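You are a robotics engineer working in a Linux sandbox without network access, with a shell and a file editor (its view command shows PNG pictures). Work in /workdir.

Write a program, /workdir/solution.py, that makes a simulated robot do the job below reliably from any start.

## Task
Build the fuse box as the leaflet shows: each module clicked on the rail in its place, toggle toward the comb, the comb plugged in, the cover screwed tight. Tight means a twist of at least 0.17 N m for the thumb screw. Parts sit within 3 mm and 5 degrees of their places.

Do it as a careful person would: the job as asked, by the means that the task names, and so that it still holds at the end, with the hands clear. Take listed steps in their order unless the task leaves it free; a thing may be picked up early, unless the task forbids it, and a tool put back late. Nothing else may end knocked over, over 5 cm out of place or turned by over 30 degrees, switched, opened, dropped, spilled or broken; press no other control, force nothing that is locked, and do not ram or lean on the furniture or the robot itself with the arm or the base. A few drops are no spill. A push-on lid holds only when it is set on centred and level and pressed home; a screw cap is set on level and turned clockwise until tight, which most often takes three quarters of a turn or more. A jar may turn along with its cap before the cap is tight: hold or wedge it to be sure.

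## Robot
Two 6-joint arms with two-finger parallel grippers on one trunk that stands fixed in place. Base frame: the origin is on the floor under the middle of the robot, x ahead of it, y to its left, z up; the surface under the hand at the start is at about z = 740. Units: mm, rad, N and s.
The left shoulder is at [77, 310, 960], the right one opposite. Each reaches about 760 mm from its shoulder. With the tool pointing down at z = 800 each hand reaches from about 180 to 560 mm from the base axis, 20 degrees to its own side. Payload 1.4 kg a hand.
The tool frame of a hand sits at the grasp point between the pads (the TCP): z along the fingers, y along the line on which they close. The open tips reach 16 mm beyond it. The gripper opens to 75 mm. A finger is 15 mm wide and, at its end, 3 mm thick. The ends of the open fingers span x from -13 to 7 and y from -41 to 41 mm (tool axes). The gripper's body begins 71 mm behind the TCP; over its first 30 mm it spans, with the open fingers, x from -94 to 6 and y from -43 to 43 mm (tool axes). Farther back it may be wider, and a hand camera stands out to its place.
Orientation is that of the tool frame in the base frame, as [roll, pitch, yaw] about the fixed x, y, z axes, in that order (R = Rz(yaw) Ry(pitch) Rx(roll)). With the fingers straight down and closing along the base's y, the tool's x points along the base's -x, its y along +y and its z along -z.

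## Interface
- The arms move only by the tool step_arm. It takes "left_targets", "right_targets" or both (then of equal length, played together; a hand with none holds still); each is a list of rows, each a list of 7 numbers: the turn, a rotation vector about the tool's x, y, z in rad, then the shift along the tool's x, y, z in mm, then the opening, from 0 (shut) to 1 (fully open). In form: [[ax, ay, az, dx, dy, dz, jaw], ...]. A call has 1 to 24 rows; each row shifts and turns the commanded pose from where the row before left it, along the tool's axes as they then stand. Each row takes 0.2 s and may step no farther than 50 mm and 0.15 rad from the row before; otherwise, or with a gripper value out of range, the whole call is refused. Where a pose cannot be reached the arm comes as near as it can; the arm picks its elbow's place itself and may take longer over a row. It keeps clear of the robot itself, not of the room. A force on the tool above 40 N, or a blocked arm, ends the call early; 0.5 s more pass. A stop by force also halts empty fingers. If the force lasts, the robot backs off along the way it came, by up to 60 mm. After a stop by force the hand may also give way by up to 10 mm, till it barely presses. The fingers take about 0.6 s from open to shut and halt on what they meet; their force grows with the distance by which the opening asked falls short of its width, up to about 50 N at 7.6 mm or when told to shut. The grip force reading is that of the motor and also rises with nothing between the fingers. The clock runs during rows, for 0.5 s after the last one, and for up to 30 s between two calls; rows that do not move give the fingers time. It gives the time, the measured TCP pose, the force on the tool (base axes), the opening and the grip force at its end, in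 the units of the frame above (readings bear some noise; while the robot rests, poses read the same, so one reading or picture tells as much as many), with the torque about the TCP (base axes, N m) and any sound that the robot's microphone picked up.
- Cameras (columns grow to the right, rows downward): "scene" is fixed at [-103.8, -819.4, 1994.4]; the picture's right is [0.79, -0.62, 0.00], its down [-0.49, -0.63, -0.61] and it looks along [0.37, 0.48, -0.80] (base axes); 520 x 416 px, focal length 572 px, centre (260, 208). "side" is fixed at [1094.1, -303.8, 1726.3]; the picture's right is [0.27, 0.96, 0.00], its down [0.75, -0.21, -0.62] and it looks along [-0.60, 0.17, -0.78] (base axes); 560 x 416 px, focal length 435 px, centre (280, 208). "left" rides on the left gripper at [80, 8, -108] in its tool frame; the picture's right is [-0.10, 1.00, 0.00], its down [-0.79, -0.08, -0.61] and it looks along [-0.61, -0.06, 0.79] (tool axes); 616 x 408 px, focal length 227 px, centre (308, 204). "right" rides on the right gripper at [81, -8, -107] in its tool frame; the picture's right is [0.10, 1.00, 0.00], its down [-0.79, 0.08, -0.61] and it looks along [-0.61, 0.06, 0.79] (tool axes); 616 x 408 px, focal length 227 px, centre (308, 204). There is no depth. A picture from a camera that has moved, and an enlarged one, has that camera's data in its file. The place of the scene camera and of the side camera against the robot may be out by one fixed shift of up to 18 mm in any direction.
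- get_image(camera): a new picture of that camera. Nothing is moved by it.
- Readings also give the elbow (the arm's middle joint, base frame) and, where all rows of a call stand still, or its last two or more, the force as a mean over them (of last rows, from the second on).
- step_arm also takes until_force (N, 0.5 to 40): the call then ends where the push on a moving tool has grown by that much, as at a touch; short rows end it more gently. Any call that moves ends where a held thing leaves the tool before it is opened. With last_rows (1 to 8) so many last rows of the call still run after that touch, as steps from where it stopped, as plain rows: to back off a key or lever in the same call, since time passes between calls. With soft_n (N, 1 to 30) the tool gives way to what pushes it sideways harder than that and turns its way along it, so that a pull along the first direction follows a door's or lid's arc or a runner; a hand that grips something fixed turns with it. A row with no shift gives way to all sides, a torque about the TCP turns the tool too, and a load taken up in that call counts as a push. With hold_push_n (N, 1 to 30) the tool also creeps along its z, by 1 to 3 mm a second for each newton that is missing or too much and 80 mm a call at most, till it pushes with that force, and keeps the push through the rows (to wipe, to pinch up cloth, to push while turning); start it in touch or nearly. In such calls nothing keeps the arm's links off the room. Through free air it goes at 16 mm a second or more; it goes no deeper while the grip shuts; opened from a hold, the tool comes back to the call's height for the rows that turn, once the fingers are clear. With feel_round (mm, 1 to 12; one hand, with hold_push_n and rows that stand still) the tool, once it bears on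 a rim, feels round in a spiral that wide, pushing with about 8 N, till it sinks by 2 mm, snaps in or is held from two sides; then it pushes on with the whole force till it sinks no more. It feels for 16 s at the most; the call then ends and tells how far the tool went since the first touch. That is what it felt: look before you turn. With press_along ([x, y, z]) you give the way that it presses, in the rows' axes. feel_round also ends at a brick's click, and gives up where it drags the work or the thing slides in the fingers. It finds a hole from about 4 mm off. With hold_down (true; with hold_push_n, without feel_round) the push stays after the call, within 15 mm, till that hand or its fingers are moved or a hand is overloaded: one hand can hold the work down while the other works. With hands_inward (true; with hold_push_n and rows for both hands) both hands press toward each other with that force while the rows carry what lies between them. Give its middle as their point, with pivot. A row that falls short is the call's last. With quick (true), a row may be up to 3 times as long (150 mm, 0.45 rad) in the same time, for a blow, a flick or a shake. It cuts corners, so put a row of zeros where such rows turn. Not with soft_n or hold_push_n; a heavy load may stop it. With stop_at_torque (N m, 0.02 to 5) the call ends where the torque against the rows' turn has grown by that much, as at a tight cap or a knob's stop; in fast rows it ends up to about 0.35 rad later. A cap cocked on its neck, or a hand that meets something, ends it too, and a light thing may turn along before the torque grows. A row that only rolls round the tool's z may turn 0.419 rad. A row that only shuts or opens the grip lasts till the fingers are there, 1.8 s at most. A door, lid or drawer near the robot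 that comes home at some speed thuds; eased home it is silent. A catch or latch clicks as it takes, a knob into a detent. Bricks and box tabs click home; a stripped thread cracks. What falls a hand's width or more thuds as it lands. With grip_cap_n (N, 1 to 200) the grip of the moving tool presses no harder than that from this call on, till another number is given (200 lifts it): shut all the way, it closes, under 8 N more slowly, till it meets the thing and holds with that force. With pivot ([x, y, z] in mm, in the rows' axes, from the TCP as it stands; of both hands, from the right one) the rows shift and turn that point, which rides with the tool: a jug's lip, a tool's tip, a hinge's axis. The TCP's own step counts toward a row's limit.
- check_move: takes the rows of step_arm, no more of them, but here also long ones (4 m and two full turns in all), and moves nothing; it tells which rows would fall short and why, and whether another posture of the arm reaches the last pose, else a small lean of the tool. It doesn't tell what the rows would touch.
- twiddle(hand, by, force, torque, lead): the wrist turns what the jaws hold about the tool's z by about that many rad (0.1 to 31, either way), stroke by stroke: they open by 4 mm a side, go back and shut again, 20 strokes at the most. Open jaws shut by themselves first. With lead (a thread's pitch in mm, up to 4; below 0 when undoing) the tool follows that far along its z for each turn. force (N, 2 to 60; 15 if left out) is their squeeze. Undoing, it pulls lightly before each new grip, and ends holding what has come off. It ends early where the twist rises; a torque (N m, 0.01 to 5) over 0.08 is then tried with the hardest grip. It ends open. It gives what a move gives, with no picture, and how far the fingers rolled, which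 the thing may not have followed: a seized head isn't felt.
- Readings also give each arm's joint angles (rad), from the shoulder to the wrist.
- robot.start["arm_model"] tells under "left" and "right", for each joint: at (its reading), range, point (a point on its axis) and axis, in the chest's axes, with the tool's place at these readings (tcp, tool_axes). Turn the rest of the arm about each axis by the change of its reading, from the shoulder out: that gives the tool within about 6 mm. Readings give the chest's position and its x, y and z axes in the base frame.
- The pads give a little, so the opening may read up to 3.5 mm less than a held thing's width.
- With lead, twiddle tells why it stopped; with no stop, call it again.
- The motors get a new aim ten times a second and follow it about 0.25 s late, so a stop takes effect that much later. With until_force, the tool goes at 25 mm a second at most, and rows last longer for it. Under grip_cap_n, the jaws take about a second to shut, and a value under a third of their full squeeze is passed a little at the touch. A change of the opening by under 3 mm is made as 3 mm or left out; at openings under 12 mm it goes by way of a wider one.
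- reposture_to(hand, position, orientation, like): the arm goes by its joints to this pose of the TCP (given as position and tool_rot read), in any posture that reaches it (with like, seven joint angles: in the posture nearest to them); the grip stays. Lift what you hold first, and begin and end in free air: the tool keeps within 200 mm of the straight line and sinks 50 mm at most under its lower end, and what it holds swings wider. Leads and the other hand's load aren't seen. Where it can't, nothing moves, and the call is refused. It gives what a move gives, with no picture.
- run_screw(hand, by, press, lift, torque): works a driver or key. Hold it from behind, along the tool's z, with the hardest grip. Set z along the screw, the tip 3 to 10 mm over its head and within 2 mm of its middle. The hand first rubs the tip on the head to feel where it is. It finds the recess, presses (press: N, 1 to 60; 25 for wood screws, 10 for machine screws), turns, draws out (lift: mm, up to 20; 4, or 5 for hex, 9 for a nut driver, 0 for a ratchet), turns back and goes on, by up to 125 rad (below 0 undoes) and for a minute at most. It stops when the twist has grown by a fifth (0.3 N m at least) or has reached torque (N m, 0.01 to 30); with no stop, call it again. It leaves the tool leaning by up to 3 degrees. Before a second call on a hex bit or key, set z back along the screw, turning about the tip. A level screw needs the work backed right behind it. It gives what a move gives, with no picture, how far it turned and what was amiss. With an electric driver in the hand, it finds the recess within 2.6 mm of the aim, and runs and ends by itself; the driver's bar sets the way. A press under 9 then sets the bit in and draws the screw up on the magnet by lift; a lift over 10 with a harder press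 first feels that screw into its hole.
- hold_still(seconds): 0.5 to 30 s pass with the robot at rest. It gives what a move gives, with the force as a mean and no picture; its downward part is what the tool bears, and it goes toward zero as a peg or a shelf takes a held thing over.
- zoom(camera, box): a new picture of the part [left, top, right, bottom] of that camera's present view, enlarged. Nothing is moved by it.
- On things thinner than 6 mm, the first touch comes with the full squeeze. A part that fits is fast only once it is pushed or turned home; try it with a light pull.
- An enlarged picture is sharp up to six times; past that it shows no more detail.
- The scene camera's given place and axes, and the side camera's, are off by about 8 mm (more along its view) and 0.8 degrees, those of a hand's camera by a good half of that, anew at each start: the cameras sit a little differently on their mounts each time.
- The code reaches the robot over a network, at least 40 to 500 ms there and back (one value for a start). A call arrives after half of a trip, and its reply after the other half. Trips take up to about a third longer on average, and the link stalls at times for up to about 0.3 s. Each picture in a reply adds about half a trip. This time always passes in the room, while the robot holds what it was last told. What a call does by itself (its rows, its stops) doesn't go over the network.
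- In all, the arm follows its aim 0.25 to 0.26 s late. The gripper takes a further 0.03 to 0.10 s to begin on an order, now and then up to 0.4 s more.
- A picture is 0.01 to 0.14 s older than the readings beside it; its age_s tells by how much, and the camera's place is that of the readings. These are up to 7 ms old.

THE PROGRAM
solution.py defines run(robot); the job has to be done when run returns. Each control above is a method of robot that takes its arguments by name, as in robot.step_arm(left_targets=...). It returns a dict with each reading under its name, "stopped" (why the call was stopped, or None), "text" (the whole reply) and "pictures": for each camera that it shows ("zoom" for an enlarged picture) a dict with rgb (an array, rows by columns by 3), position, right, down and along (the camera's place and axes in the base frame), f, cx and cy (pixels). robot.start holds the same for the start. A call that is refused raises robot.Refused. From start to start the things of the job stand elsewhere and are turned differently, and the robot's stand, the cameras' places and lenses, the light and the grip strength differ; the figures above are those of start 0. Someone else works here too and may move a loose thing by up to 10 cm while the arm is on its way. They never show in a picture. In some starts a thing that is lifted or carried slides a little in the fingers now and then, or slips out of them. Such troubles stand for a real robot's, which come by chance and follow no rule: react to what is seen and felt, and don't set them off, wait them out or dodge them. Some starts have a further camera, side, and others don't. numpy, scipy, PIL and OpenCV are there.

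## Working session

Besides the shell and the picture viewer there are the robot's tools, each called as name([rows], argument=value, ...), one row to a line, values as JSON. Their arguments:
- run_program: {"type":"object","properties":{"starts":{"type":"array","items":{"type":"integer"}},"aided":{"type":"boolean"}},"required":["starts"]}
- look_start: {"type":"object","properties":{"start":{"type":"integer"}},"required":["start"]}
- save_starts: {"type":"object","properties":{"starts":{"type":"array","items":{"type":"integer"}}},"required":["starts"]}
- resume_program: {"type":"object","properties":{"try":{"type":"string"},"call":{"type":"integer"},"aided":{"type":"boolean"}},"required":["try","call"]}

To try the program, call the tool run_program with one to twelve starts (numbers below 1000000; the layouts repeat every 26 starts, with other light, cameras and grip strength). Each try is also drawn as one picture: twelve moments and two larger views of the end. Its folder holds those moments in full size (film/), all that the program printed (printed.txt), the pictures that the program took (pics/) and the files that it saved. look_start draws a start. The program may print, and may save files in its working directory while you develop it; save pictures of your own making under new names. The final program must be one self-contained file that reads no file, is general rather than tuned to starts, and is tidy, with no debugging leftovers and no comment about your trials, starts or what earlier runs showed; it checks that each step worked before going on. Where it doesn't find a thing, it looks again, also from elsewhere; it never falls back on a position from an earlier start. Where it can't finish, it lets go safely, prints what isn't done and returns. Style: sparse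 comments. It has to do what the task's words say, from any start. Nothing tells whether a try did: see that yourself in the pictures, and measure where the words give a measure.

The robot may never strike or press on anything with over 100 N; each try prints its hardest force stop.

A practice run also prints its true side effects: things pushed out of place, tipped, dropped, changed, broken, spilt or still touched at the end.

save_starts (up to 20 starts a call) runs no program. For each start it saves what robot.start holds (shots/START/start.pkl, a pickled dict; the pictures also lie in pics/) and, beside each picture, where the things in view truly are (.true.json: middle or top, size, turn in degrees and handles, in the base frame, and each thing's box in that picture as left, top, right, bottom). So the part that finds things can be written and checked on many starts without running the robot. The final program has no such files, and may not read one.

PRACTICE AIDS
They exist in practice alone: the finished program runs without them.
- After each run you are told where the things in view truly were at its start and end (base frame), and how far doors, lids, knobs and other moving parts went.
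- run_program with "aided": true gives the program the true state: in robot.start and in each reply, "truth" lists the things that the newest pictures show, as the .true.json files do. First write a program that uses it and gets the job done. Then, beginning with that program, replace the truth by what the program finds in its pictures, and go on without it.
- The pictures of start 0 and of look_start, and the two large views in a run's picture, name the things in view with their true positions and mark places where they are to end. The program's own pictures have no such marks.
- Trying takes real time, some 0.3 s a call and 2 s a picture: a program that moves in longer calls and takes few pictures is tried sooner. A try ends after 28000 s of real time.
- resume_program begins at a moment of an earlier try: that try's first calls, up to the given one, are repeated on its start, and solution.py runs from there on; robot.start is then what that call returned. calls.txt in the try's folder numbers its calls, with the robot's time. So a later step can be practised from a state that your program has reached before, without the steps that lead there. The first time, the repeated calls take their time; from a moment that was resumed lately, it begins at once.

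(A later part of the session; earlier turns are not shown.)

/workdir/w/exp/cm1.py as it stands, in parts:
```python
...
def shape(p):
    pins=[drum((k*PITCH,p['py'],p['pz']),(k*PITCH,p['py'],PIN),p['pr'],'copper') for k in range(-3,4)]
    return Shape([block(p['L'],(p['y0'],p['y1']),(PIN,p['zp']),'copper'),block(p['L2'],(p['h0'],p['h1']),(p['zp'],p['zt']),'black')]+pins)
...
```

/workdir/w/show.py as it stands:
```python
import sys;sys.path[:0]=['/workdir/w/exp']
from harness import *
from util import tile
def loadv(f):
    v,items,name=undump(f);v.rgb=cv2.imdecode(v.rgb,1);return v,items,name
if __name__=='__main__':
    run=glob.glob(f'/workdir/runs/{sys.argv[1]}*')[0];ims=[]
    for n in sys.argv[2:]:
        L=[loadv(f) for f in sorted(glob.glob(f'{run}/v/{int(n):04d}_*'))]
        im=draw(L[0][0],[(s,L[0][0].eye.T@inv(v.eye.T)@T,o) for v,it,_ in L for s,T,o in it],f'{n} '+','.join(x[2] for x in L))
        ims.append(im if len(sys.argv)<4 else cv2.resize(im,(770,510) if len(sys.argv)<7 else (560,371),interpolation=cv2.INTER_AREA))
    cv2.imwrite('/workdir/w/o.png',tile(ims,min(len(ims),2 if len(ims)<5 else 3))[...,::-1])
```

run_program(starts=[82,30,8,56])

```text
start 82: the program ran to its end; ended at 1017 s after 587 calls; force stops 0; side effects: none; picture: runs/056_start82/film.png
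truly, at the start (base frame, mm): fuse box middle [670.0, -120.0, 785.0], turned -90.0 degrees; neutral bar middle [742.0, 405.0, 754.0], turned -76.0 degrees; earth bar middle [615.0, 123.0, 754.0], turned -57.0 degrees; busbar comb middle [462.0, -179.0, 749.0], turned 84.0 degrees; fuse box cover middle [560.0, -567.0, 788.0], turned -176.0 degrees; earth leakage module middle [497.0, 48.0, 758.0], turned -128.0 degrees; rail breaker middle [459.0, 220.0, 792.0], turned -89.0 degrees; rail breaker middle [458.0, 364.0, 792.0], turned -89.0 degrees; rail breaker middle [576.0, 269.0, 792.0], turned -89.0 degrees; rail breaker middle [576.0, 221.0, 792.0], turned -89.0 degrees; rail breaker middle [458.0, 316.0, 792.0], turned -89.0 degrees; rail breaker middle [459.0, 268.0, 792.0], turned -89.0 degrees; thumb screw middle [387.0, -103.0, 755.0], turned 95.0 degrees; thumb screw middle [387.0, -213.0, 755.0], turned 146.0 degrees; breaker board middle [554.0, 293.0, 749.0], turned -89.0 degrees
truly, at the end (base frame, mm): fuse box middle [349.0, -3.0, 785.0], turned -94.0 degrees; neutral bar middle [716.0, 401.0, 746.0], turned -51.0 degrees; earth bar middle [615.0, 123.0, 754.0], turned -57.0 degrees; busbar comb middle [335.0, -278.0, 749.0], turned -1.0 degrees; fuse box cover middle [560.0, -567.0, 788.0], turned -176.0 degrees; earth leakage module middle [353.0, 469.0, 758.0], turned -82.0 degrees; rail breaker middle [459.0, 220.0, 792.0], turned -89.0 degrees; rail breaker middle [458.0, 364.0, 792.0], turned -89.0 degrees; rail breaker middle [576.0, 269.0, 792.0], turned -89.0 degrees; rail breaker middle [576.0, 221.0, 792.0], turned -89.0 degrees; rail breaker middle [458.0, 316.0, 792.0], turned -89.0 degrees; rail breaker middle [459.0, 268.0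, 792.0], turned -89.0 degrees; thumb screw middle [346.0, 232.0, 755.0], turned 141.0 degrees; thumb screw middle [348.0, 349.0, 755.0], turned 149.0 degrees; cover board middle [548.0, -464.0, 754.0], turned -79.0 degrees; breaker board middle [554.0, 293.0, 749.0], turned -89.0 degrees
seated|0|[448] found no way to handle the blue bar.|[458] found no way to handle the blue bar.|[551] found no way to handle the blue bar.|[561] found no way to handle the blue bar.|[571] found no way to handle the blue bar.|[581] found no way to handle the blue bar.

start 30: the program ran to its end; ended at 2188 s after 1411 calls; force stops 0; side effects: none; picture: runs/056_start30/film.png
truly, at the start (base frame, mm): fuse box middle [670.0, -120.0, 785.0], turned -90.0 degrees; neutral bar middle [742.0, 405.0, 754.0], turned -76.0 degrees; earth bar middle [615.0, 123.0, 754.0], turned -57.0 degrees; busbar comb middle [462.0, -179.0, 749.0], turned 84.0 degrees; fuse box cover middle [560.0, -567.0, 788.0], turned -176.0 degrees; earth leakage module middle [497.0, 48.0, 758.0], turned -128.0 degrees; rail breaker middle [459.0, 220.0, 792.0], turned -89.0 degrees; rail breaker middle [458.0, 364.0, 792.0], turned -89.0 degrees; rail breaker middle [576.0, 269.0, 792.0], turned -89.0 degrees; rail breaker middle [576.0, 221.0, 792.0], turned -89.0 degrees; rail breaker middle [458.0, 316.0, 792.0], turned -89.0 degrees; rail breaker middle [459.0, 268.0, 792.0], turned -89.0 degrees; thumb screw middle [387.0, -103.0, 755.0], turned 95.0 degrees; thumb screw middle [387.0, -213.0, 755.0], turned 146.0 degrees; cover board middle [548.0, -464.0, 754.0], turned -79.0 degrees; breaker board middle [554.0, 293.0, 749.0], turned -89.0 degrees
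truly, at the end (base frame, mm): fuse box middle [352.0, 19.0, 785.0], turned -94.0 degrees; neutral bar middle [414.0, 61.0, 776.0], turned 86.0 degrees; earth bar middle [407.0, -32.0, 776.0], turned -94.0 degrees; busbar comb middle [304.0, 13.0, 817.0], turned -94.0 degrees; fuse box cover middle [352.0, 18.0, 813.0], turned -94.0 degrees; earth leakage module middle [345.0, 74.0, 803.0], turned -94.0 degrees; rail breaker middle [343.0, 46.0, 803.0], turned -95.0 degrees; rail breaker middle [341.0, 28.0, 803.0], turned -95.0 degrees; rail breaker middle [340.0, 11.0, 803.0], turned -94.0 degrees; rail breaker middle [337.0, -25.0, 803.0], turned -94.0 degrees; rail breaker middle [338.0, -7.0, 803.0], turned -94.0 degrees; rail breaker middle [336.0, -43.0, 803.0], turned -94.0 degrees; thumb screw middle [344.0, -91.0, 833.0], turned 102.0 degrees; thumb screw middle [361.0, 128.0, 833.0], turned 134.0 degrees; cover board middle [548.0, -464.0, 754.0], turned -79.0 degrees; breaker board middle [554.0, 293.0, 749.0], turned -89.0 degrees
seated|13|[85] made up.|[94] made up.|[100] made up.|[274] made up.

start 8: the program ran to its end; ended at 4233 s after 2038 calls; force stops 0; side effects: none; picture: runs/056_start8/film.png
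truly, at the start (base frame, mm): fuse box middle [670.0, -20.0, 785.0], turned -90.0 degrees; neutral bar middle [426.0, 189.0, 754.0], turned -177.0 degrees; earth bar middle [487.0, 533.0, 754.0], turned 130.0 degrees; busbar comb middle [411.0, -102.0, 749.0], turned -26.0 degrees; fuse box cover middle [584.0, -405.0, 788.0], turned -7.0 degrees; earth leakage module middle [587.0, 196.0, 758.0], turned -132.0 degrees; rail breaker middle [455.0, 324.0, 792.0], turned -90.0 degrees; rail breaker middle [456.0, 468.0, 792.0], turned -90.0 degrees; rail breaker middle [572.0, 371.0, 792.0], turned -90.0 degrees; rail breaker middle [572.0, 323.0, 792.0], turned -90.0 degrees; rail breaker middle [455.0, 420.0, 792.0], turned -90.0 degrees; rail breaker middle [455.0, 372.0, 792.0], turned -90.0 degrees; thumb screw middle [488.0, 27.0, 755.0], turned 144.0 degrees; thumb screw middle [715.0, -300.0, 767.0], turned 91.0 degrees; breaker board middle [550.0, 396.0, 749.0], turned -90.0 degrees; cover board middle [590.0, -361.0, 754.0], turned -97.0 degrees
truly, at the end (base frame, mm): fuse box middle [344.0, 5.0, 785.0], turned -92.0 degrees; neutral bar middle [404.0, 49.0, 776.0], turned 88.0 degrees; busbar comb middle [295.0, -3.0, 817.0], turned -92.0 degrees; fuse box cover middle [343.0, 4.0, 813.0], turned -92.0 degrees; earth leakage module middle [334.0, 59.0, 803.0], turned -92.0 degrees; rail breaker middle [333.0, 32.0, 803.0], turned -92.0 degrees; rail breaker middle [332.0, -4.0, 803.0], turned -92.0 degrees; rail breaker middle [332.0, 14.0, 803.0], turned -92.0 degrees; rail breaker middle [330.0, -40.0, 803.0], turned -92.0 degrees; rail breaker middle [331.0, -22.0, 803.0], turned -92.0 degrees; rail breaker middle [330.0, -58.0, 803.0],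 turned -92.0 degrees; thumb screw middle [340.0, -105.0, 833.0], turned -97.0 degrees; thumb screw middle [348.0, 115.0, 833.0], turned -160.0 degrees; breaker board middle [550.0, 396.0, 749.0], turned -90.0 degrees
seated|13|[572] the box was not seen.|[1071]STOP left stopped in row 6 (left hand): the held thing left the tool; |[1072] the blue breaker slipped in the fingers.|[1549]STOP right stopped in row 5 (right hand): the held thing left the tool|[1550] the cover slipped in the fingers.|[1852] the fingers missed the thumb screw.

start 56: the program ran to its end; ended at 1223 s after 768 calls; force stops 0; side effects: none; picture: runs/056_start56/film.png
truly, at the start (base frame, mm): fuse box middle [670.0, -120.0, 785.0], turned -90.0 degrees; neutral bar middle [742.0, 405.0, 754.0], turned -76.0 degrees; earth bar middle [615.0, 123.0, 754.0], turned -57.0 degrees; busbar comb middle [462.0, -179.0, 749.0], turned 84.0 degrees; fuse box cover middle [560.0, -567.0, 788.0], turned -176.0 degrees; earth leakage module middle [497.0, 48.0, 758.0], turned -128.0 degrees; rail breaker middle [459.0, 220.0, 792.0], turned -89.0 degrees; rail breaker middle [458.0, 364.0, 792.0], turned -89.0 degrees; rail breaker middle [576.0, 269.0, 792.0], turned -89.0 degrees; rail breaker middle [576.0, 221.0, 792.0], turned -89.0 degrees; rail breaker middle [458.0, 316.0, 792.0], turned -89.0 degrees; rail breaker middle [459.0, 268.0, 792.0], turned -89.0 degrees; thumb screw middle [387.0, -103.0, 755.0], turned 95.0 degrees; thumb screw middle [387.0, -213.0, 755.0], turned 146.0 degrees; cover board middle [548.0, -464.0, 754.0], turned -79.0 degrees; breaker board middle [554.0, 293.0, 749.0], turned -89.0 degrees
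truly, at the end (base frame, mm): fuse box middle [351.0, -7.0, 785.0], turned -94.0 degrees; neutral bar middle [724.0, 388.0, 746.0], turned -61.0 degrees; earth bar middle [615.0, 123.0, 754.0], turned -57.0 degrees; busbar comb middle [336.0, -277.0, 749.0], turned -1.0 degrees; fuse box cover middle [560.0, -567.0, 788.0], turned -176.0 degrees; earth leakage module middle [355.0, 469.0, 758.0], turned -81.0 degrees; rail breaker middle [459.0, 220.0, 792.0], turned -89.0 degrees; rail breaker middle [458.0, 364.0, 792.0], turned -89.0 degrees; rail breaker middle [576.0, 269.0, 792.0], turned -89.0 degrees; rail breaker middle [576.0, 221.0, 792.0], turned -89.0 degrees; rail breaker middle [458.0, 316.0, 792.0], turned -89.0 degrees; rail breaker middle [459.0, 268.0, 792.0], turned -89.0 degrees; thumb screw middle [349.0, 250.0, 752.0], turned 173.0 degrees; thumb screw middle [295.0, 325.0, 752.0], turned -138.0 degrees; cover board middle [548.0, -464.0, 754.0], turned -79.0 degrees; breaker board middle [554.0, 293.0, 749.0], turned -89.0 degrees
seated|0|[629] found no way to handle the blue bar.|[639] found no way to handle the blue bar.|[732] found no way to handle the blue bar.|[742] found no way to handle the blue bar.|[752] found no way to handle the blue bar.|[762] found no way to handle the blue bar.
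```

```bash
cd /workdir; cp w/final_v2.py solution.py; for s in 82 56 30; do echo "== $s"; grep -n "blue bar\|TROUBLE\|rake\|STATE\|unblock\|STOP" runs/056_start$s/log.txt | cut -c1-190 | head -70; done
```

```text
== 82
30:[86] detect blue bar 0.61 (array([721.7, 425.3, 749.7]), array([ 0., -0.,  1.]))
36:[86] == STATE survey t 105.2 cpu 27.2 wall 122.88
86:[232] TROUBLE Trying again: made up.
87:[232] == STATE trouble t 383.1 cpu 41.67 wall 354.92
89:[238] TROUBLE Trying again: made up.
90:[238] == STATE trouble t 390.9 cpu 41.9 wall 360.29
92:[244] TROUBLE Trying again: made up.
93:[244] == STATE trouble t 396.4 cpu 42.12 wall 364.35
95:[250] TROUBLE Trying again: made up.
123:[340] detect blue bar 0.61 (array([721. , 427. , 749.3]), array([ 0., -0.,  1.]))
129:[340] == STATE survey t 541.7 cpu 97.97 wall 519.49
135:[355] chain blue bar ['left 11.9 fit']
137:[360] track blue bar 0.69 [-1.7 -1.2 -4.7] z 735.4
138:[362] track blue bar 0.72 [-0.2  0.8 -0.1] z 735.4
140:[368] closed blue bar 0.0 of 11.9
141:[370] TROUBLE Trying again: the fingers missed the blue bar.
142:[370] == STATE trouble t 619.4 cpu 102.33 wall 576.35
144:[385] detect blue bar 0.47 (array([751.9, 440.2, 741.3]), array([-0.,  1.,  0.]))
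145:[385] chain blue bar None
146:[387] track blue bar 0.68 [ 3.3 -0.6 -3.5] z 736.5
147:[387] chain blue bar None
148:[387] chain blue bar None
149:[387] chain blue bar None
150:[391] track blue bar 0.69 [-4.6  0.3 -4.5] z 735.0
151:[396] rake [-4.3  0.6 -7.6 -0.2  1.3  0.2] [-44.1 -23.5   0. ] 48.0
152:[397] raked [39.6 22.6  3.6 -0.4  1.1 -0.1]
153:[406] detect blue bar 0.5 (array([741.5, 435.6, 742.2]), array([-0.,  1., -0.]))
154:[406] chain blue bar None
155:[409] track blue bar 0.7 [-3.2 -0.2 -4.9] z 734.9
156:[414] rake [-4.4 -0.2 -7.6 -0.3  1.1  0. ] [-26.4 -14.3   0. ] 48.0
157:[415] raked [21.2 11.4 -0.3 -0.3  1.4 -0.3]
158:[423] detect blue bar 0.51 (array([720.5, 422.6, 742.9]), array([-0.,  1., -0.]))
159:[423] chain blue bar None
160:[426] track blue bar 0.62 [-5.5 -1.6 -5.3] z 734.6
161:[429] rake [-1.9 -1.9 -4.8 -0.3  0.6 -0.3] [-30.    0.9   0. ] 48.0
162:[430] raked [22.8 -1.  -1.9 -0.3  1.9  0.2]
163:[438] detect blue bar 0.47 (array([697.1, 422.6, 743. ]), array([-0.,  1., -0.]))
164:[438] chain blue bar None
165:[438] TROUBLE Trying again: found no way to handle the blue bar.
166:[438] == STATE trouble t 729.3 cpu 117.62 wall 678.84
168:[445] chain blue bar None
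170:[448] track blue bar 0.7 [ 3.8  0.3 -2.9] z 737.0
171:[448] chain blue bar None
172:[448] chain blue bar None
173:[448] TROUBLE Trying again: found no way to handle the blue bar.
174:[448] == STATE trouble t 751.0 cpu 121.18 wall 696.47
176:[455] chain blue bar None
178:[458] track blue bar 0.72 [-4.3 -0.2 -4. ] z 736.0
179:[458] chain blue bar None
180:[458] chain blue bar None
181:[458] TROUBLE Trying again: found no way to handle the blue bar.
209:[548] detect blue bar 0.54 (array([694.7, 423.4, 740.6]), array([-0.,  1.,  0.]))
215:[548] == STATE survey t 909.6 cpu 171.25 wall 860.36
217:[548] chain blue bar None
219:[551] track blue bar 0.7 [ 6.1 -1.  -1.3] z 738.9
220:[551] chain blue bar None
221:[551] chain blue bar None
222:[551] TROUBLE Trying again: found no way to handle the blue bar.
223:[551] == STATE trouble t 937.2 cpu 175.15 wall 877.7
225:[558] chain blue bar None
227:[561] track blue bar 0.69 [-3.  -1.2 -2.1] z 737.9
228:[561] chain blue bar None
229:[561] chain blue bar None
230:[561] TROUBLE Trying again: found no way to handle the blue bar.
231:[561] == STATE trouble t 959.3 cpu 179.24 wall 894.4
233:[568] chain blue bar None
235:[571] track blue bar 0.7 [ 3.7  1.1 -1.3] z 738.8
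236:[571] chain blue bar None
237:[571] chain blue bar None
238:[571] TROUBLE Trying again: found no way to handle the blue bar.
== 56
30:[85] detect blue bar 0.44 (array([722. , 425.4, 751. ]), array([ 0., -0.,  1.]))
52:[159] == STATE survey t 191.0 cpu 57.26 wall 216.13
113:[406] TROUBLE Trying again: made up.
114:[406] == STATE trouble t 576.3 cpu 93.59 wall 570.72
116:[412] TROUBLE Trying again: made up.
117:[412] == STATE trouble t 583.9 cpu 93.84 wall 575.82
119:[418] TROUBLE Trying again: made up.
120:[418] == STATE trouble t 589.5 cpu 94.06 wall 579.67
122:[424] TROUBLE Trying again: made up.
150:[514] detect blue bar 0.45 (array([720.5, 425.6, 750.5]), array([ 0., -0.,  1.]))
156:[514] == STATE survey t 731.0 cpu 144.0 wall 740.18
162:[529] chain blue bar ['left 70.0 stand', 'left 11.9 fit']
163:[533] track blue bar 0.61 [-0.9 -0.5 -3.6] z 736.5
164:[533] chain blue bar ['left 11.9 fit']
165:[537] track blue bar 0.62 [-0.3  1.1 -4.1] z 736.0
166:[539] track blue bar 0.57 [ 1.5 -0.9  0.7] z 736.8
168:[546] closed blue bar 0.0 of 11.9
169:[548] TROUBLE Trying again: the fingers missed the blue bar.
170:[548] == STATE trouble t 811.5 cpu 149.14 wall 800.28
172:[563] detect blue bar 0.46 (array([736. , 429.7, 743. ]), array([-0.,  1., -0.]))
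173:[563] chain blue bar None
174:[565] track blue bar 0.71 [ 3.8  0.5 -2.6] z 737.2
175:[565] chain blue bar None
176:[565] chain blue bar None
177:[565] chain blue bar None
178:[569] track blue bar 0.61 [-5.7 -0.5 -4.3] z 735.5
179:[574] rake [-3.6  0.2 -3.8 -0.1  1.   0. ] [-44.2 -23.4   0. ] 48.0
180:[575] raked [38.5 21.2 -0.4 -0.3  1.9 -0.3]
181:[583] detect blue bar 0.41 (array([721. , 420.2, 744.2]), array([-0.,  1., -0.]))
182:[583] chain blue bar None
183:[586] track blue bar 0.5 [-3.2 -0.6 -4.4] z 735.3
184:[591] rake [-6.1 -0.5 -7.7 -0.2  1.9 -0. ] [-30.    1.1   0. ] 40.0
185:[592] raked [25.8 -0.9  1.8 -0.2  1.   0.2]
186:[600] detect blue bar 0.43 (array([724.1, 420.9, 743.7]), array([-0.,  1., -0.]))
187:[600] chain blue bar None
188:[603] track blue bar 0.52 [-1.2  0.  -5.2] z 734.8
189:[609] rake [-1.9 -0.3 -0.4 -0.2  0.6 -0. ] [-26.5 -14.    0. ] 40.0
190:[610] raked [20.8 11.5 -0.8 -0.3  1.5 -0.5]
191:[619] detect blue bar 0.41 (array([705.5, 409.1, 746.2]), array([-0.,  1., -0.]))
192:[619] chain blue bar None
193:[619] TROUBLE Trying again: found no way to handle the blue bar.
194:[619] == STATE trouble t 924.1 cpu 164.56 wall 893.83
196:[626] chain blue bar None
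198:[629] track blue bar 0.63 [ 3.1  0.5 -2.7] z 737.2
199:[629] chain blue bar None
200:[629] chain blue bar None
201:[629] TROUBLE Trying again: found no way to handle the blue bar.
202:[629] == STATE trouble t 946.7 cpu 168.69 wall 910.44
204:[636] chain blue bar None
206:[639] track blue bar 0.65 [-3.7 -1.  -3.7] z 736.3
207:[639] chain blue bar None
208:[639] chain blue bar None
209:[639] TROUBLE Trying again: found no way to handle the blue bar.
237:[729] detect blue bar 0.38 (array([703.1, 407.5, 743.5]), array([-0.,  1., -0.]))
243:[729] == STATE survey t 1108.0 cpu 228.48 wall 1087.08
245:[729] chain blue bar None
247:[732] track blue bar 0.64 [ 5.4  0.3 -1.7] z 738.1
248:[732] chain blue bar None
249:[732] chain blue bar None
250:[732] TROUBLE Trying again: found no way to handle the blue bar.
251:[732] == STATE trouble t 1142.4 cpu 232.6 wall 1108.33
253:[739] chain blue bar None
255:[742] track blue bar 0.64 [-3.  -1.  -2.5] z 737.5
256:[742] chain blue bar None
257:[742] chain blue bar None
258:[742] TROUBLE Trying again: found no way to handle the blue bar.
259:[742] == STATE trouble t 1165.0 cpu 237.06 wall 1124.93
261:[749] chain blue bar None
263:[752] track blue bar 0.6 [ 4.3  1.4 -2.3] z 737.7
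264:[752] chain blue bar None
== 30
30:[85] detect blue bar 0.55 (array([721.8, 426. , 750.5]), array([ 0., -0.,  1.]))
36:[85] == STATE survey t 92.4 cpu 41.25 wall 130.7
37:[85] TROUBLE Trying again: made up.
38:[85] == STATE trouble t 92.4 cpu 41.25 wall 130.71
40:[94] TROUBLE Trying again: made up.
41:[94] == STATE trouble t 141.0 cpu 41.55 wall 156.93
43:[100] TROUBLE Trying again: made up.
44:[100] == STATE trouble t 146.1 cpu 41.74 wall 160.01
100:[274] TROUBLE Trying again: made up.
128:[364] detect blue bar 0.54 (array([721.4, 426.1, 749.7]), array([ 0., -0.,  1.]))
134:[364] == STATE survey t 560.1 cpu 114.78 wall 554.97
136:[364] chain blue bar ['left 70.0 stand', 'right 11.9 fit']
137:[368] track blue bar 0.64 [-0.4 -3.9 -2.2] z 737.9
138:[368] chain blue bar ['left 11.9 fit']
139:[372] track blue bar 0.63 [-0.7  1.9 -3.4] z 736.6
140:[374] track blue bar 0.65 [1.6 0.3 1.8] z 738.5
142:[386] closed blue bar 11.1 of 11.9
143:[389] held blue bar 0.22 0.72 [ 2.  -0.8  4.3  1.7 -0.1  0.2]
144:[389] chain blue bar ['left 11.9 fit']
145:[393] held blue bar 0.61 0.65 [0. 0. 0. 0. 0. 0.]
147:[395] held blue bar 0.6 0.63 [0. 0. 0. 0. 0. 0.]
149:[401] held blue bar 0.57 0.61 [0. 0. 0. 0. 0. 0.]
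157:[414] inspect blue bar 0.5 [ 0.2  0.3  0.   1.  -1.1 -0. ]
158:[414] == STATE blue bar t 654.0 cpu 120.75 wall 640.48
186:[464] == STATE green bar t 719.9 cpu 124.83 wall 718.01
238:[560] == STATE earth leakage module t 850.9 cpu 132.52 wall 848.54
275:[622] == STATE orange breaker t 919.3 cpu 138.03 wall 919.14
309:[682] == STATE blue breaker t 990.6 cpu 142.04 wall 995.94
347:[752] == STATE blue breaker t 1071.4 cpu 147.43 wall 1092.87
384:[812] == STATE yellow breaker t 1139.4 cpu 152.92 wall 1167.44
420:[876] == STATE yellow breaker t 1214.7 cpu 158.02 wall 1253.51
455:[933] == STATE red breaker t 1280.8 cpu 163.58 wall 1335.83
504:[1031] == STATE comb t 1414.1 cpu 175.08 wall 1492.41
542:[1094] == STATE cover t 1517.0 cpu 206.84 wall 1623.12
582:[1251] == STATE thumb screw t 1850.1 cpu 217.63 wall 2143.91
620:[1405] == STATE thumb screw t 2176.4 cpu 229.84 wall 2719.56
622:[1411] == STATE end t 2187.5 cpu 229.93 wall 2727.26
```

```bash
cd /workdir; sed -n 1,400p w/src/g_plan.py
```

```text
from f_scene import *

# ---------------------------------------------------------------- grasps

class Grasps:
    """The ways to pinch a shape, as tool poses in its frame.

    A pinch is a point, the closing axis, the width, the depths of the fingertips beyond the point,
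    a cost, and whether the part can be fitted in that grip."""

    def __init__(self, shape, pinches, side=1.5):
        rows, part = [], [(shape, np.eye(4))]
        for point, axis, width, depths, cost, fitting in pinches:
            axis = unit(axis)
            first = unit(np.cross(axis, np.cross(-Z, axis))) if abs(axis[2]) < 0.9 else Y
            for k, flip, (rank, depth) in itertools.product(range(24), (1, -1), enumerate(depths)):
                G = tool_pose(point, rot(axis * k * 15 * DEG) @ first, flip * axis) @ shift(-side, 0, depth - 16)
                if (clearance([(fingers(width + 1.5), G)], part, 2) > -0.3 and clearance([(HAND, G)], part, 6) > 5
                        and clearance([(fingers(min(75, width + 8)), G)], part, 2) > 0.5):
                    blind = max(0.0, COVER_TOP + 65 - apply(G, (80, 0, -108))[2]) / 4 if shape is COVER else 0.0
                    rows.append((G, point, width, rank, cost + 0.7 * rank + blind, fitting))
        self.G, self.point, self.width, self.shallow, self.cost, self.fitting = (np.array(column) for column in zip(*rows))
        self._crowded = {}

    def crowded(self, taker):
        """A quick test of which grasps are in the way of a second hand."""
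        if taker not in self._crowded:
            M = inv(self.G[taker]) @ self.G
            out = M[:, 2, 2] > 0.6
            for k in np.flatnonzero(~out):
                tips, body = apply(M[k], fingers(self.width[k], self.width[k] + 8).skin), apply(M[k], HAND.skin[::2])
                out[k] = (fingers(self.width[taker], self.width[taker] + 12).distance(tips, 4).min() < 3
                          or HAND.distance(np.vstack([tips, body]), 25).min() < 24.9)
            self._crowded[taker] = out
        return self._crowded[taker]


def module_pinches(width):
    high = (-11, 11) if width > 30 else ()
    return ([((0, 0, 63), Y, 44.8, (8,), 0, True), ((0, 0, 38), X, width, (10,), 0.5, False), ((0, 0, 58), X, width, (10,), 1, False)]
            + [((x, 0, z), Y, 44.8, (5,), 1.5, False) for x in high for z in (62, 68)]
            + [((x, y, 25), Z, SHOULDER, (5,), 2, False) for x in high or (0,) for y in (-32, 32, -37, 37)]
            + [((x, y, z), Y, 23.1, (2,), 8, False) for x in high or (0,) for y in (-29.45, 29.45) for z in (1.5, 3)])


PINCHES = {
    MODULE: module_pinches(35.4),
    COMB: [((0, -10.9, 18), Y, 6.6, (3.3, 1.8), 0, True), ((0, -10.9, 20), Y, 6.6, (1.5,), 2.5, False)]
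    + [((0, -4.5, 13.5), (0, 0.65, -0.76), 29, (2,), 8, False)] + [((x, 0, 2.5), X, 4.2, (4, 2.5), 25, False) for x in (0, -36, 36)]
    + [((x, -10.9, 18), Y, 6.6, (3.3, 1.8), 2, False) for x in (-25, 25, -48, 48)]
    + [((x, 0, 6), Z, 12, (6, 4), 1 + abs(x) / 36, False) for x in PITCH * np.arange(-3, 4)],
    COVER: [((x, y, 63.5), Y, 6.2, (6, 4), abs(y) / 20 + abs(x) / 8, True) for x in (0, -25, 25) for y in RIBS_Y],
    SCREW: [(p, rot(Z * deg * DEG) @ Y, width, depths, cost, cost == 0) for deg in range(0, 180, 30)
            for p, width, depths, cost in (((0, 0, 24), 24.4, (4,), 0), ((0, 0, 7), 4.4, (6,), 3))],
    **{shape: module_pinches(17.5) for shape in BREAKERS.values()},
    **{shape: [((x, 0, 17), Y, 11.9, (4, 0), abs(x) / 20, x == 0) for x in (0, -24, 24)]
       + [((x, 0, 14), Z, 28, (2.5,), 1 + abs(x) / 20, False) for x in (0, -24, 24)]
       + [((0, 0, 7), Y, 11.9, (7,), 2, False), ((0, 0, 21), X, 70, (7,), 9, False), ((0, 0, 14), X, 70, (3,), 9, False)] for shape in BARS.values()},
}


Step = collections.namedtuple("Step", "arm pinch tool end kind")


def tilt_of(tools):
    return np.degrees(np.arccos(np.clip(-tools[..., 2, 2], -1, 1)))


# ---------------------------------------------------------------- planning

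class Planner:
    """Plans the arms' ways, and the chain of grasps that takes a part to its place."""

    REGRASP, HANDOVER, DROP, BACK = 8.0, 14.0, 90.0, 45.0
    SITES = list(itertools.product(range(270, 560, 30), range(-480, 481, 30)))
    AIR = [tool_pose((350, 0, 990), d, rot(unit(d) * deg * DEG) @ unit(np.cross(d, (0.3, 0.5, 0.8))))
           for d in np.array(list(itertools.product((-1, 0, 1), repeat=3)), float) if d.any() for deg in range(0, 360, 30)]

    def __init__(self, scene):
        self.scene, self.arms, self.tables = scene, scene.arms, {}
        self.random, self.mishaps, self.bold = np.random.default_rng(1), 0, False

    def grasps(self, thing):
        shape = BREAKERS["red"] if thing in self.scene.breakers else BARS["blue"] if thing in self.scene.bars else thing.shape
        if shape not in self.tables:
            self.tables[shape] = Grasps(shape, PINCHES[shape], 0 if shape is SCREW else 1.5)
        return self.tables[shape]

    @staticmethod
    def limbs(arm, q):
        points, axes, T = arm.kin.chain(q)
        down = rot(axes[1] * q[1:4].sum()) @ -Z
        return [(HAND, T), (FOREARM, tool_pose(points[2], points[3] - points[2], axes[1])), (WRIST, tool_pose(points[3], down, axes[1]))]

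    def obstacles(self, arm, without=(), alone=False):
        other = self.arms[arm is self.arms[0]]
        fixed = self.scene.solids([*without, arm.part]) + [(BACKDROP, np.eye(4))]
        return fixed if alone else fixed + self.limbs(other, other.q) + [(fingers(other.width), other.T)]

    @staticmethod
    def above(bodies):
        return min(apply(T, shape.corners)[:, 2].min() for shape, T in bodies) - TABLE

    def fits(self, arm, T, width, obstacles, wider=16, own=None, tight=1.2):
        """The cost of the tightness of a grasp, on its way in and with the fingers open or shut."""
        least, jaw = 6.0, self.opening(T, width, wider, own)
        spare, tight = (2.5, tight - 0.9) if self.bold else (5, tight)
        for back in (0, 18, self.BACK) if jaw else ():
            limbs = self.limbs(arm, arm.kin.reach(T @ shift(z=-back), arm.offset))
            tips = [(fingers(jaw if back else width, jaw), limbs[0][1])]
            least = min(least, clearance(limbs, obstacles, 12) - spare, clearance(tips, obstacles, 6))
            if least < tight:
                break
        return 0.5 * (6 - least) if jaw and least >= tight else np.inf

    def opening(self, T, width, wider=16, own=None):
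        """How far the fingers open to pass over a part, or None if they cannot."""
        for jaw in np.minimum(75, width + (min(wider, 10) if self.bold else wider) + np.array([0, 8, 18])):
            if own is None or all(clearance([(fingers(jaw), T @ shift(z=-d))], [own], 3) > min(2, (75 - width) / 3) for d in (0, 10)):
                return float(jaw)
        return None

    def strain(self, arm, tools, level=None, lax=0.0):
        """The cost of tool poses by reach, and by the room that they leave above the ground."""
        inside = arm.kin.inverse(tools, arm.offset)[1]
        cost = np.where(inside > 0.035 - lax / 80, 4 * np.maximum(0, 1 - inside / 0.25) ** 2, np.inf)
        if level is not None:
            tips, body = (np.min(tools[..., 2, :3] @ s.corners.T, axis=-1) + tools[..., 2, 3] - level for s in (fingers(30), HAND))
            cost += np.where((tips > 1.2 - lax) & (body > 7 - lax), np.maximum(0, 25 - body) / 8 + np.maximum(0, 4 - tips) / 2, np.inf)
        return cost

    def crowd(self, thing, keep_clear):
        """What a part must not be set down on or near. The cover may rest on a board."""
        return self.scene.solids([thing] + self.scene.boards * (thing is self.scene.cover)) + list(keep_clear or ())

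    def sites(self, thing, keep_clear=None):
        """The roomiest places for a part on either side of the table."""
        shape, others, sites = thing.shape, self.crowd(thing, keep_clear), []
        radius = np.sort(shape.high - shape.low)[1:].mean() / 2
        points = np.array([(x, y, z) for x, y in self.SITES for z in (TABLE + 6, TABLE + 42)])
        room = np.min([s.distance(apply(inv(T), points), radius + 90) for s, T, _ in others], axis=0).reshape(-1, 2).min(axis=1)
        awkward = np.maximum(0.8 * (335 - points[::2, 0]), 0.25 * (points[::2, 0] - 335)) + 0.05 * np.abs(points[::2, 1])
        merit = np.where(room > radius + 14, room - awkward, -np.inf)
        for k in np.argsort(-merit)[:np.isfinite(merit).sum()]:
            near = [q for q in sites if (q[1] > 0) == (points[2 * k, 1] > 0)]
            if len(near) < 2 + 2 * (shape is COVER) and all(np.linalg.norm(points[2 * k] - q) > 70 for q in near):
                sites.append(points[2 * k])
        return sites

    def landing(self, arm):
        """A tool pose that puts the held part down as near and as flat as the hand allows, or None."""
        thing, T, options = arm.part, arm.T @ arm.grasp, []
        upright, places = pose(R=swing(arm.T[:3, 2], -Z) @ T[:3, :3]), [apply(T, thing.shape.middle)] + self.sites(thing)
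        flats = [pose(R=swing(T[:3, :3] @ rest[2], Z) @ T[:3, :3]) for rest in thing.rests]
        for p, flat, share, deg in itertools.product(places, flats, (0, 0.3, 0.6, 1), range(0, 360, 30)):
            end = thing.resting(rot(Z * deg * DEG) @ blend(flat, upright, share)[:3, :3], p)
            level = self.scene.ground(apply(end, thing.shape.corners)).max()
            tool = shift(z=level - TABLE) @ end @ inv(arm.grasp)
            fall = max(0.0, level + 3 - apply(tool, fingers(arm.width + 14).corners)[:, 2].min())
            tool, (far, angle) = shift(z=fall) @ tool, gap(tool, arm.T)
            cost = self.strain(arm, tool, level) + far / 40 + 2 * angle + fall / 2 + 20 * share * gap(flat, upright)[1]
            options.append((float(cost) + max(0.0, np.linalg.norm(p[:2]) - 560) / 6 + 100 * (level > TABLE + BOARD), tool))
        obstacles = self.obstacles(arm, alone=True)
        for cost, tool in sorted(options, key=lambda o: o[0]):
            if cost < 100 and clearance([(thing.shape, shift(z=4) @ tool @ arm.grasp)], obstacles, 3) > 2:
                if self.fits(arm, tool, arm.width, obstacles, 12) < np.inf:
                    return tool
        return None

    def stands(self, thing, keep_clear):
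        """Poses in which a part may be set down, in all turns."""
        scene, shape, others, out = self.scene, thing.shape, self.crowd(thing, keep_clear), []
        rests = [R for R in thing.rests[:1 if shape is COMB else 3] if abs(R[2]).max() > 0.99 and (R[2, 2] > -0.5 or shape is SCREW)]
        for p, R, deg in itertools.product(self.sites(thing, keep_clear), rests, range(0, 360, 20)):
            T = thing.resting(rot(Z * deg * DEG) @ R, p)
            T[2, 3] += scene.ground(apply(T, shape.skin)).max() - TABLE
            if clearance([(shape, T)], others, 15) > 14 and clearance([(shape, shift(z=2) @ T)], scene.solids(scene.parts), 2) > 0:
                out.append(T)
        return out

    def approaches(self, arm, thing, table):
        """Tool poses for each grasp of a resting part, square to it or askew, with their costs."""
        out = unit((thing.middle - arm.kin.points[0]) * [1, 1, 0])
        leans = [np.cross(out, Z) * deg for deg in (0, 6, 12, 19, 26, 34, 42, 50)]
        leans += [Y * deg for deg in (7, 14, 21, 28, 35) if thing.middle[0] < 270]  # to reach under the trunk
        skews = np.array([pose(R=rot(lean * DEG) @ rot(Z * yaw * DEG)) for lean in leans for yaw in (0, -12, 12, -25, 25)])
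        square, points = thing.T @ table.G, apply(thing.T, table.point)
        tools = skews @ square[:, None]
        tools[..., :3, 3] += points[:, None] - np.einsum("vij,gj->gvi", skews[:, :3, :3], points)
        askew = np.degrees(np.arccos(np.clip(np.sum(tools[..., :3, 1] * square[:, None, :3, 1], axis=-1), -1, 1)))
        turned = np.degrees(np.arccos(np.clip((np.trace(skews, axis1=1, axis2=2) - 2) / 2, -1, 1)))
        cost = askew * (0.35 + table.width / 30 + table.shallow / 7 + (thing.shape is SCREW))[:, None] + 0.15 * turned + (tilt_of(tools) / 35) ** 2
        for T in thing.blind:
            cost += 10 * (np.sum(tools[..., :3, :3] * T[:3, :3], axis=(-2, -1)) > 1 + 2 * math.cos(35 * DEG))
        cost[table.width[:, None] * np.sin(askew * DEG) > 12] = np.inf
        return tools, cost + self.strain(arm, tools, self.scene.ground(thing.middle[None])[0] - 0.5)

    def raking(self, thing):
        """A stroke of the shut fingers that draws a part toward the hands: the arm, its first tool pose and the shift. None if there is none."""
        obstacles, own = self.obstacles(self.arms[0], [thing], alone=True), [(thing.shape, thing.T)]
        skin, level, options = apply(thing.T, thing.shape.skin), self.scene.ground(thing.middle[None])[0], []
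        home = heading((400, math.copysign(250, thing.middle[1]), 0) - thing.middle) / DEG
        for deg, length in itertools.product((0, -30, 30, -60, 60, -90, 90), (50, 30)):
            way = rot(Z * (home + deg) * DEG) @ X
            if any(clearance([(thing.shape, shift(*share * length * way + 5 * Z) @ thing.T)], obstacles, 3) < 2 for share in (0.5, 1)):
                continue
            for tilt, roll, hook in itertools.product(range(0, 56, 8), range(0, 360, 90), (8, 3, -5)):
                tip = thing.middle + (((skin - thing.middle) @ way).min() - hook) * way
                T = pointing((*tip[:2], level + 7), home + deg + 180, tilt, roll) @ shift(z=-16)
                while (depth := clearance([(fingers(4), T)], own, 1)) < 0:
                    T = shift(z=0.5 - depth) @ T
                for arm in self.arms:
                    cost = self.strain(arm, np.array([T, shift(*length * way) @ T]), level).max()
                    options.append((cost + abs(deg) / 10 + tilt / 15 - hook / 2 - length / 10, arm, T, length * way))
        for cost, arm, T, stroke in sorted(options, key=lambda o: o[0]):
            if cost < np.inf and all(self.fits(arm, U, 4, obstacles, 0) < np.inf for U in (T, shift(*stroke) @ T)):
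                return arm, T, stroke
        return None

    def chain(self, thing, keep_clear=None, shunned=(), without=()):
        """The cheapest series of Steps that takes a part to its place in the box, or with keep_clear
        to anywhere on the table away from those shapes. None if there is none. Each mishap shuffles the costs a little."""
        table, anywhere = self.grasps(thing), keep_clear is not None
        holder = next((arm for arm in self.arms if arm.part is thing), None)
        G, lax, dice = table.G.copy(), np.zeros((2, len(table.G))), np.random.default_rng(self.mishaps)
        price = table.cost + min(self.mishaps, 4) * dice.random(len(G))
        if holder:
            G[holder.pinch], lax[self.arms.index(holder), holder.pinch] = inv(holder.grasp), 4
        else:
            self.scene.put_on_ground(thing)
        goals = [] if anywhere else [self.scene.box.T @ thing.goal @ S for S in thing.spins]
        stands = self.stands(thing, keep_clear)
        air = [T @ shift(*-thing.shape.middle) for T in self.AIR]
        poses, kind = np.array(goals + stands + air), np.repeat(["fit", "stand", "air"], [len(goals), len(stands), len(air)])
        obstacles = self.obstacles(self.arms[0], [thing, *without], alone=True)
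        cost = np.empty((2, len(G), len(poses)), np.float32)
        for (a, arm), (p, T) in itertools.product(enumerate(self.arms), enumerate(poses)):
            tools = T @ G
            if kind[p] == "air":
                free = (tools[:, 1, 2] * arm.sign < 0.05) & (arm.kin.inverse(tools, arm.offset)[1] > 0.12 - lax[a] / 60)
                cost[a, :, p] = np.where(free, self.strain(arm, tools, TRUNK.solids[0].corners[:, 2].max()), np.inf)
            elif kind[p] == "stand":
                shaky = 10 * (thing.shape is SCREW and T[2, 2] > -0.5) + max(0.0, 330 - apply(T, thing.shape.middle)[0]) / 12
                cost[a, :, p] = shaky + (tilt_of(tools) / 35) ** 2 + self.strain(arm, tools, TABLE, lax[a])
            else:
                upright = table.fitting & (tilt_of(tools) < 50)
                strain = 2 * self.strain(arm, tools, lax=lax[a] / 2) + self.strain(arm, shift(z=22) @ tools, lax=lax[a])
                cost[a, :, p] = np.where(upright, (tilt_of(tools) / 12) ** 2 + strain, np.inf)
                for g in np.flatnonzero(np.isfinite(cost[a, :, p])):
                    cost[a, g, p] += self.fits(arm, tools[g], table.width[g], obstacles, 9, tight=1.2 - lax[a, g] / 4)
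        cost += min(self.mishaps, 4) * dice.random(len(poses)).astype(np.float32) * (kind != "fit")
        if holder:
            picks, entry = None, np.full((2, len(G), 1), np.inf)
            entry[self.arms.index(holder), holder.pinch] = 0
        else:
            picks, entry = map(np.array, zip(*(self.approaches(arm, thing, table) for arm in self.arms)))
            for arm, g in shunned:
                entry[self.arms.index(arm), g] += 12
        checked, banned = set(), np.zeros((len(G), len(G)), bool)
        for _ in range(120):
            value, choices = self.values(table, price, cost, kind, banned, anywhere)
            for _ in range(600):
                total = entry + ((value if holder else np.minimum(value, self.DROP)) + price)[..., None]
                a, g, v = np.unravel_index(total.argmin(), total.shape)
                if not np.isfinite(total[a, g, v]):
                    return None
                if holder or (a, g, -1 - v) in checked:
                    break
                checked.add((a, g, -1 - v))
                entry[a, g, v] += self.fits(self.arms[a], picks[a, g, v], table.width[g], obstacles, own=(thing.shape, thing.T))
            else:
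                return None
            steps, sound, pick = [], True, None if holder else picks[a, g, v]
            if not np.isfinite(value[a, g]):
                return [Step(self.arms[a], g, pick, None, "anyhow")]
            for p, b, h in choices(a, g):
                arm, T = self.arms[a], poses[p]
                steps.append(Step(arm, g, pick, T, kind[p]))
                for c, k in [(a, g), (b, h)][:1 + (h >= 0)] if kind[p] == "stand" else []:
                    if (c, k, p) not in checked:
                        checked.add((c, k, p))
                        extra = self.fits(self.arms[c], T @ G[k], table.width[k], obstacles)
                        cost[c, k, p] += extra
                        if extra > 1.5:
                            cost[c][:, np.linalg.norm(poses[:, :2, 3] - T[:2, 3], axis=1) < 60] += 0.15
                            sound = False
                if kind[p] == "air" and self.clash(G[g], table.width[g], G[h], table.width[h]):
                    banned[g, h], sound = True, False
                elif kind[p] == "air" and not self.can_meet(arm, T @ G[g], T @ G[h], obstacles):
                    cost[a, g, p], sound = np.inf, False
                a, g, pick = b, h, T @ G[h]
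            if sound:
                return steps
        return None

    @staticmethod
    def clash(A, width, B, second_width):
        """Whether a second hand cannot come to a part beside the first."""
        first = [(fingers(width, width + 8), A)]
        second = [(fingers(second_width, second_width + 12), B @ shift(z=-d)) for d in (0, 20)]
        return (clearance([(HAND, A)], second + [(HAND, B)]) < 24.9 or clearance(first, [(HAND, B)]) < 24.9
                or clearance(first, second, 4) < 3)

    def can_meet(self, giver, A, B, obstacles):
        taker, first = self.arms[giver is self.arms[0]], self.limbs(giver, giver.kin.inverse(A)[0])
        for back in (0, 60):
            q, inside = taker.kin.inverse(B @ shift(z=-back), taker.offset)
            second = self.limbs(taker, q)
            if inside < 0.02 or clearance(first, second) < 22 or clearance(first + second, obstacles) < 20:
                return False
        return giver.kin.inverse(A @ shift(z=-45), giver.offset)[1] > 0.02

    def values(self, table, price, cost, kind, banned, anywhere):
        """Works back from the goal: what it costs to go on from each grasp of each arm, and the choices on the way."""
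        stand, air = np.flatnonzero(kind == "stand"), np.flatnonzero(kind == "air")
        ends, count = stand if anywhere else np.flatnonzero(kind == "fit"), len(table.G)
        value, choice = np.full((2, count), np.inf), np.full((2, count, 3), -1)
        levels, on_table = [], cost[:, :, stand]

        def offer(a, total, poses, arms, grasps):
            if len(poses):
                best = total.argmin(axis=1)
                better = total[np.arange(count), best] < value[a] - 1e-3
                value[a, better] = total[better, best[better]]
                choice[a, better] = np.column_stack(np.broadcast_arrays(poses, arms, grasps))[best[better]]

        for a in (0, 1):
            offer(a, cost[a][:, ends], ends, -1, -1)
        for _ in range(3):
            levels.append(choice.copy())
            fresh = (value + price).astype(np.float32)
            onward = (on_table + fresh[..., None]).reshape(2 * count, len(stand))
            for a in (0, 1):
                offer(a, on_table[a] + onward.min(axis=0) + self.REGRASP, stand, *np.divmod(onward.argmin(axis=0), count))
                for h in np.argsort(fresh[1 - a])[:min(10 + 14 * len(levels[1:]), np.isfinite(fresh[1 - a]).sum())]:
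                    usable = air[np.isfinite(cost[1 - a, h, air])]
                    total = cost[a][:, usable] + (cost[1 - a, h, usable] + fresh[1 - a, h] + self.HANDOVER)
                    total[table.crowded(h) | banned[:, h]] = np.inf
                    offer(a, total, usable, 1 - a, h)

        def choices(a, g):
            for level in [choice] + levels[::-1]:
                if g >= 0:
                    p, a, g = level[a, g]
                    yield p, a, g
        return value, choices

    def room(self, arm, q, obstacles):
        bodies = self.limbs(arm, q)
        T = bodies[0][1]
        bodies += [(fingers(max(arm.width, arm.jaw)), T)] + ([(arm.part.shape, T @ arm.grasp)] if arm.part else [])
        return min(self.above(bodies), clearance(bodies, obstacles, 60))

    def route(self, arm, goal):
        """Joint angles, row by row, of a free way to the given ones."""
        start, obstacles = arm.q, self.obstacles(arm)
        ends = [(q, min(self.room(arm, q, obstacles), 18) - 2.5) for q in (start, goal)]
        levers = np.array([700, 700, 480, 300, 250, 150]) + (140 if arm.part is self.scene.cover else 0)

        def advance(a, b):
            """How far the straight way from a to b is free, as a share of it."""
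            t, done, length = 0.0, 0.0, np.linalg.norm((b - a) * levers) + 1e-6
            while done < 1:
                q = a + t * (b - a)
                spare = self.room(arm, q, obstacles) - min([18] + [least + 0.08 * np.linalg.norm((q - e) * levers) for e, least in ends])
                if spare < 0:
                    break
                done, t = t, min(1.0, t + (spare + 8) / length)
            return done

        def moved(q, up, back=0.0):
            return arm.kin.reach(shift(z=up) @ arm.kin.forward(q) @ shift(z=-back), arm.offset)

        def rows(corners):
            return [q for a, b in zip(corners, corners[1:]) for q in eased(a, b, levers)]

        for lifts in ((0, 0), (0, 60), (60, 0), (60, 60), (0, 130), (130, 60), (60, 130), (130, 130)):
            corners = [start] + [moved(q, mm) for q, mm in zip((start, goal), lifts) if mm] + [goal]
            if all(advance(a, b) == 1 for a, b in zip(corners, corners[1:])):
                return rows(corners)
        trees = [[start]], [[goal]]
        for k in range(240):
            own, other = trees[k % 2], trees[1 - k % 2]
            target = moved(own[self.random.integers(len(own))][-1], self.random.uniform(0, 120), self.random.uniform(0, 90))
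            target = arm.kin.clamp(target + self.random.normal(0, 0.35 * self.random.random(), 6) - arm.offset) + arm.offset
            for tree in (own, other):
                branch = min(tree, key=lambda b: np.linalg.norm((b[-1] - target) * levers))
                share = advance(branch[-1], target)
                target = branch[-1] + (share if share == 1 else 0.8 * share) * (target - branch[-1])
                if share < 0.1:
                    break
                tree.append(branch + [target])
            else:
                if share == 1:
                    rest, corners = trees[0][-1][1:] + trees[1][-1][-2::-1], [start]
                    while rest:
                        far = next(i for i in range(len(rest) - 1, -1, -1) if i == 0 or advance(corners[-1], rest[i]) == 1)
                        corners, rest = corners + [rest[far]], rest[far + 1:]
                    return rows(corners)
        return None
```

```bash
cd /workdir/w; sed -n 130,145p ../runs/056_start82/log.txt | cut -c1-200; sed -n 160,170p ../runs/056_start56/log.txt | cut -c1-200; sed -n 135,144p ../runs/056_start30/log.txt | cut -c1-200; grep -n "blue bar\|at grasp" ../runs/055_start82/log.txt | head -30 | cut -c1-200;  python3 show.py 056_start82 360 362 387 391; cp o.png o1.png;  python3 show.py 056_start56 537 539; cp o.png o2.png; python3 show.py 056_start30 372 374; python3 - <<'E'
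import cv2,numpy as np
a=cv2.imread('/workdir/w/o1.png');b=cv2.imread('/workdir/w/o2.png');c=cv2.imread('/workdir/w/o.png')
w=a.shape[1]
im=np.vstack([a]+[cv2.resize(x,(w,x.shape[0]*w//x.shape[1])) for x in (b,c)])
cv2.imwrite('/workdir/w/o.png',cv2.resize(im,None,fx=.8,fy=.8,interpolation=cv2.INTER_AREA))
E
```

```text
[340] box at [340.6  -6.2] -92.99 station [335.  20.]
[342] box left 0.7 off [-1.3 -1.6  1.2 -6.4  1.9  0.2]
[346] box wall 3.4
[355] box left 0.71 off [  1.3  -3.1   1.5  -2.5  -0.9 -10.7]
[355] box at [336.2   4.9] -92.56 station [335.  20.]
[355] chain blue bar ['left 11.9 fit']
[360] around breaker board 0.47 177 0.03 [-3.3 -2.2 -0.4]
[360] track blue bar 0.69 [-1.7 -1.2 -4.7] z 735.4
[362] track blue bar 0.72 [-0.2  0.8 -0.1] z 735.4
[367] at grasp [ 1.2 -0.3  0.3 -0.2 -0.  -0.2]
[368] closed blue bar 0.0 of 11.9
[370] TROUBLE Trying again: the fingers missed the blue bar.
[370] == STATE trouble t 619.4 cpu 102.33 wall 576.35
[377] box left 0.59 off [ 1.2 -1.  -0.5 -3.3  3.6  2.7]
[385] detect blue bar 0.47 (array([751.9, 440.2, 741.3]), array([-0.,  1.,  0.]))
[385] chain blue bar None
[529] box left 0.59 off [ 1.3 -2.3  1.5 -4.2 -1.9 -7.1]
[529] box at [337.8   1.5] -92.58 station [335.  20.]
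[529] chain blue bar ['left 70.0 stand', 'left 11.9 fit']
[533] track blue bar 0.61 [-0.9 -0.5 -3.6] z 736.5
[533] chain blue bar ['left 11.9 fit']
[537] track blue bar 0.62 [-0.3  1.1 -4.1] z 736.0
[539] track blue bar 0.57 [ 1.5 -0.9  0.7] z 736.8
[545] at grasp [-2.2 -0.6  0.1 -0.5  0.4 -0.7]
[546] closed blue bar 0.0 of 11.9
[548] TROUBLE Trying again: the fingers missed the blue bar.
[548] == STATE trouble t 811.5 cpu 149.14 wall 800.28
[364] box at [339.   26.7] -92.64 station [335.  20.]
[364] chain blue bar ['left 70.0 stand', 'right 11.9 fit']
[368] track blue bar 0.64 [-0.4 -3.9 -2.2] z 737.9
[368] chain blue bar ['left 11.9 fit']
[372] track blue bar 0.63 [-0.7  1.9 -3.4] z 736.6
[374] track blue bar 0.65 [1.6 0.3 1.8] z 738.5
[385] at grasp [-2.6 -0.5 -8.9 -0.1  0.7  0. ]
[386] closed blue bar 11.1 of 11.9
[389] held blue bar 0.22 0.72 [ 2.  -0.8  4.3  1.7 -0.1  0.2]
[389] chain blue bar ['left 11.9 fit']
36:[86] detect blue bar 0.34 (array([714.3, 423.2, 780.8]), array([ 0., -0.,  1.]))
49:[104] at grasp [-1.3 -1.   0.3 -0.2  0.1  0. ]
60:[138] at grasp [ 1.1  0.6  1.5  0.1 -0.1 -0.3]
71:[167] at grasp [ 0.1  0.6  1.1  0.1 -0.1  0.2]
90:[222] chain blue bar ['left 70.0 stand', 'right 11.9 fit']
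92:[226] track blue bar 0.64 [  8.6  15.6 -32.7] z 733.1
93:[226] chain blue bar ['left 11.9 fit']
95:[230] track blue bar 0.69 [-1.3 -2.5 -1.7] z 731.6
96:[232] track blue bar 0.72 [-1.6 -0.3 -0.8] z 730.8
97:[237] at grasp [-0.5 -0.6 -0.3 -0.  -0.1 -0. ]
98:[238] closed blue bar 11.2 of 11.9
99:[241] held blue bar 0.33 0.63 [-8.3 -0.1  2.9  0.4 -4.2 -0.2]
100:[241] chain blue bar ['left 11.9 fit']
101:[246] held blue bar 0.5 0.54 [0. 0. 0. 0. 0. 0.]
103:[248] held blue bar 0.46 0.51 [-1.3  1.4  0.8 -2.8 -1.4 -1.1]
105:[255] held blue bar 0.43 0.48 [ 2.4 -1.5 -1.1  3.2  2.7  0.9]
108:[261] held blue bar 0.47 0.51 [0. 0. 0. 0. 0. 0.]
111:[263] held blue bar 0.47 0.5 [0. 0. 0. 0. 0. 0.]
114:[265] held blue bar 0.46 0.5 [0. 0. 0. 0. 0. 0.]
123:[274] held blue bar 0.36 0.51 [-0.3 -0.2  1.2 -0.1  1.3 -0. ]
126:[279] held blue bar 0.49 0.53 [0. 0. 0. 0. 0. 0.]
135:[288] held blue bar 0.5 0.54 [0. 0. 0. 0. 0. 0.]
138:[293] held blue bar 0.48 0.51 [0. 0. 0. 0. 0. 0.]
147:[302] held blue bar 0.47 0.51 [ 0.8  0.  -0.1  0.   1.3 -0. ]
150:[309] held blue bar 0.49 0.53 [0. 0. 0. 0. 0. 0.]
153:[315] held blue bar 0.49 0.53 [0. 0. 0. 0. 0. 0.]
156:[320] held blue bar 0.48 0.51 [0. 0. 0. 0. 0. 0.]
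165:[329] held blue bar 0.44 0.53 [ 1.5 -0.  -0.4  0.1  2.5  0.1]
168:[335] held blue bar 0.49 0.53 [0. 0. 0. 0. 0. 0.]
171:[341] held blue bar 0.49 0.52 [0. 0. 0. 0. 0. 0.]
```

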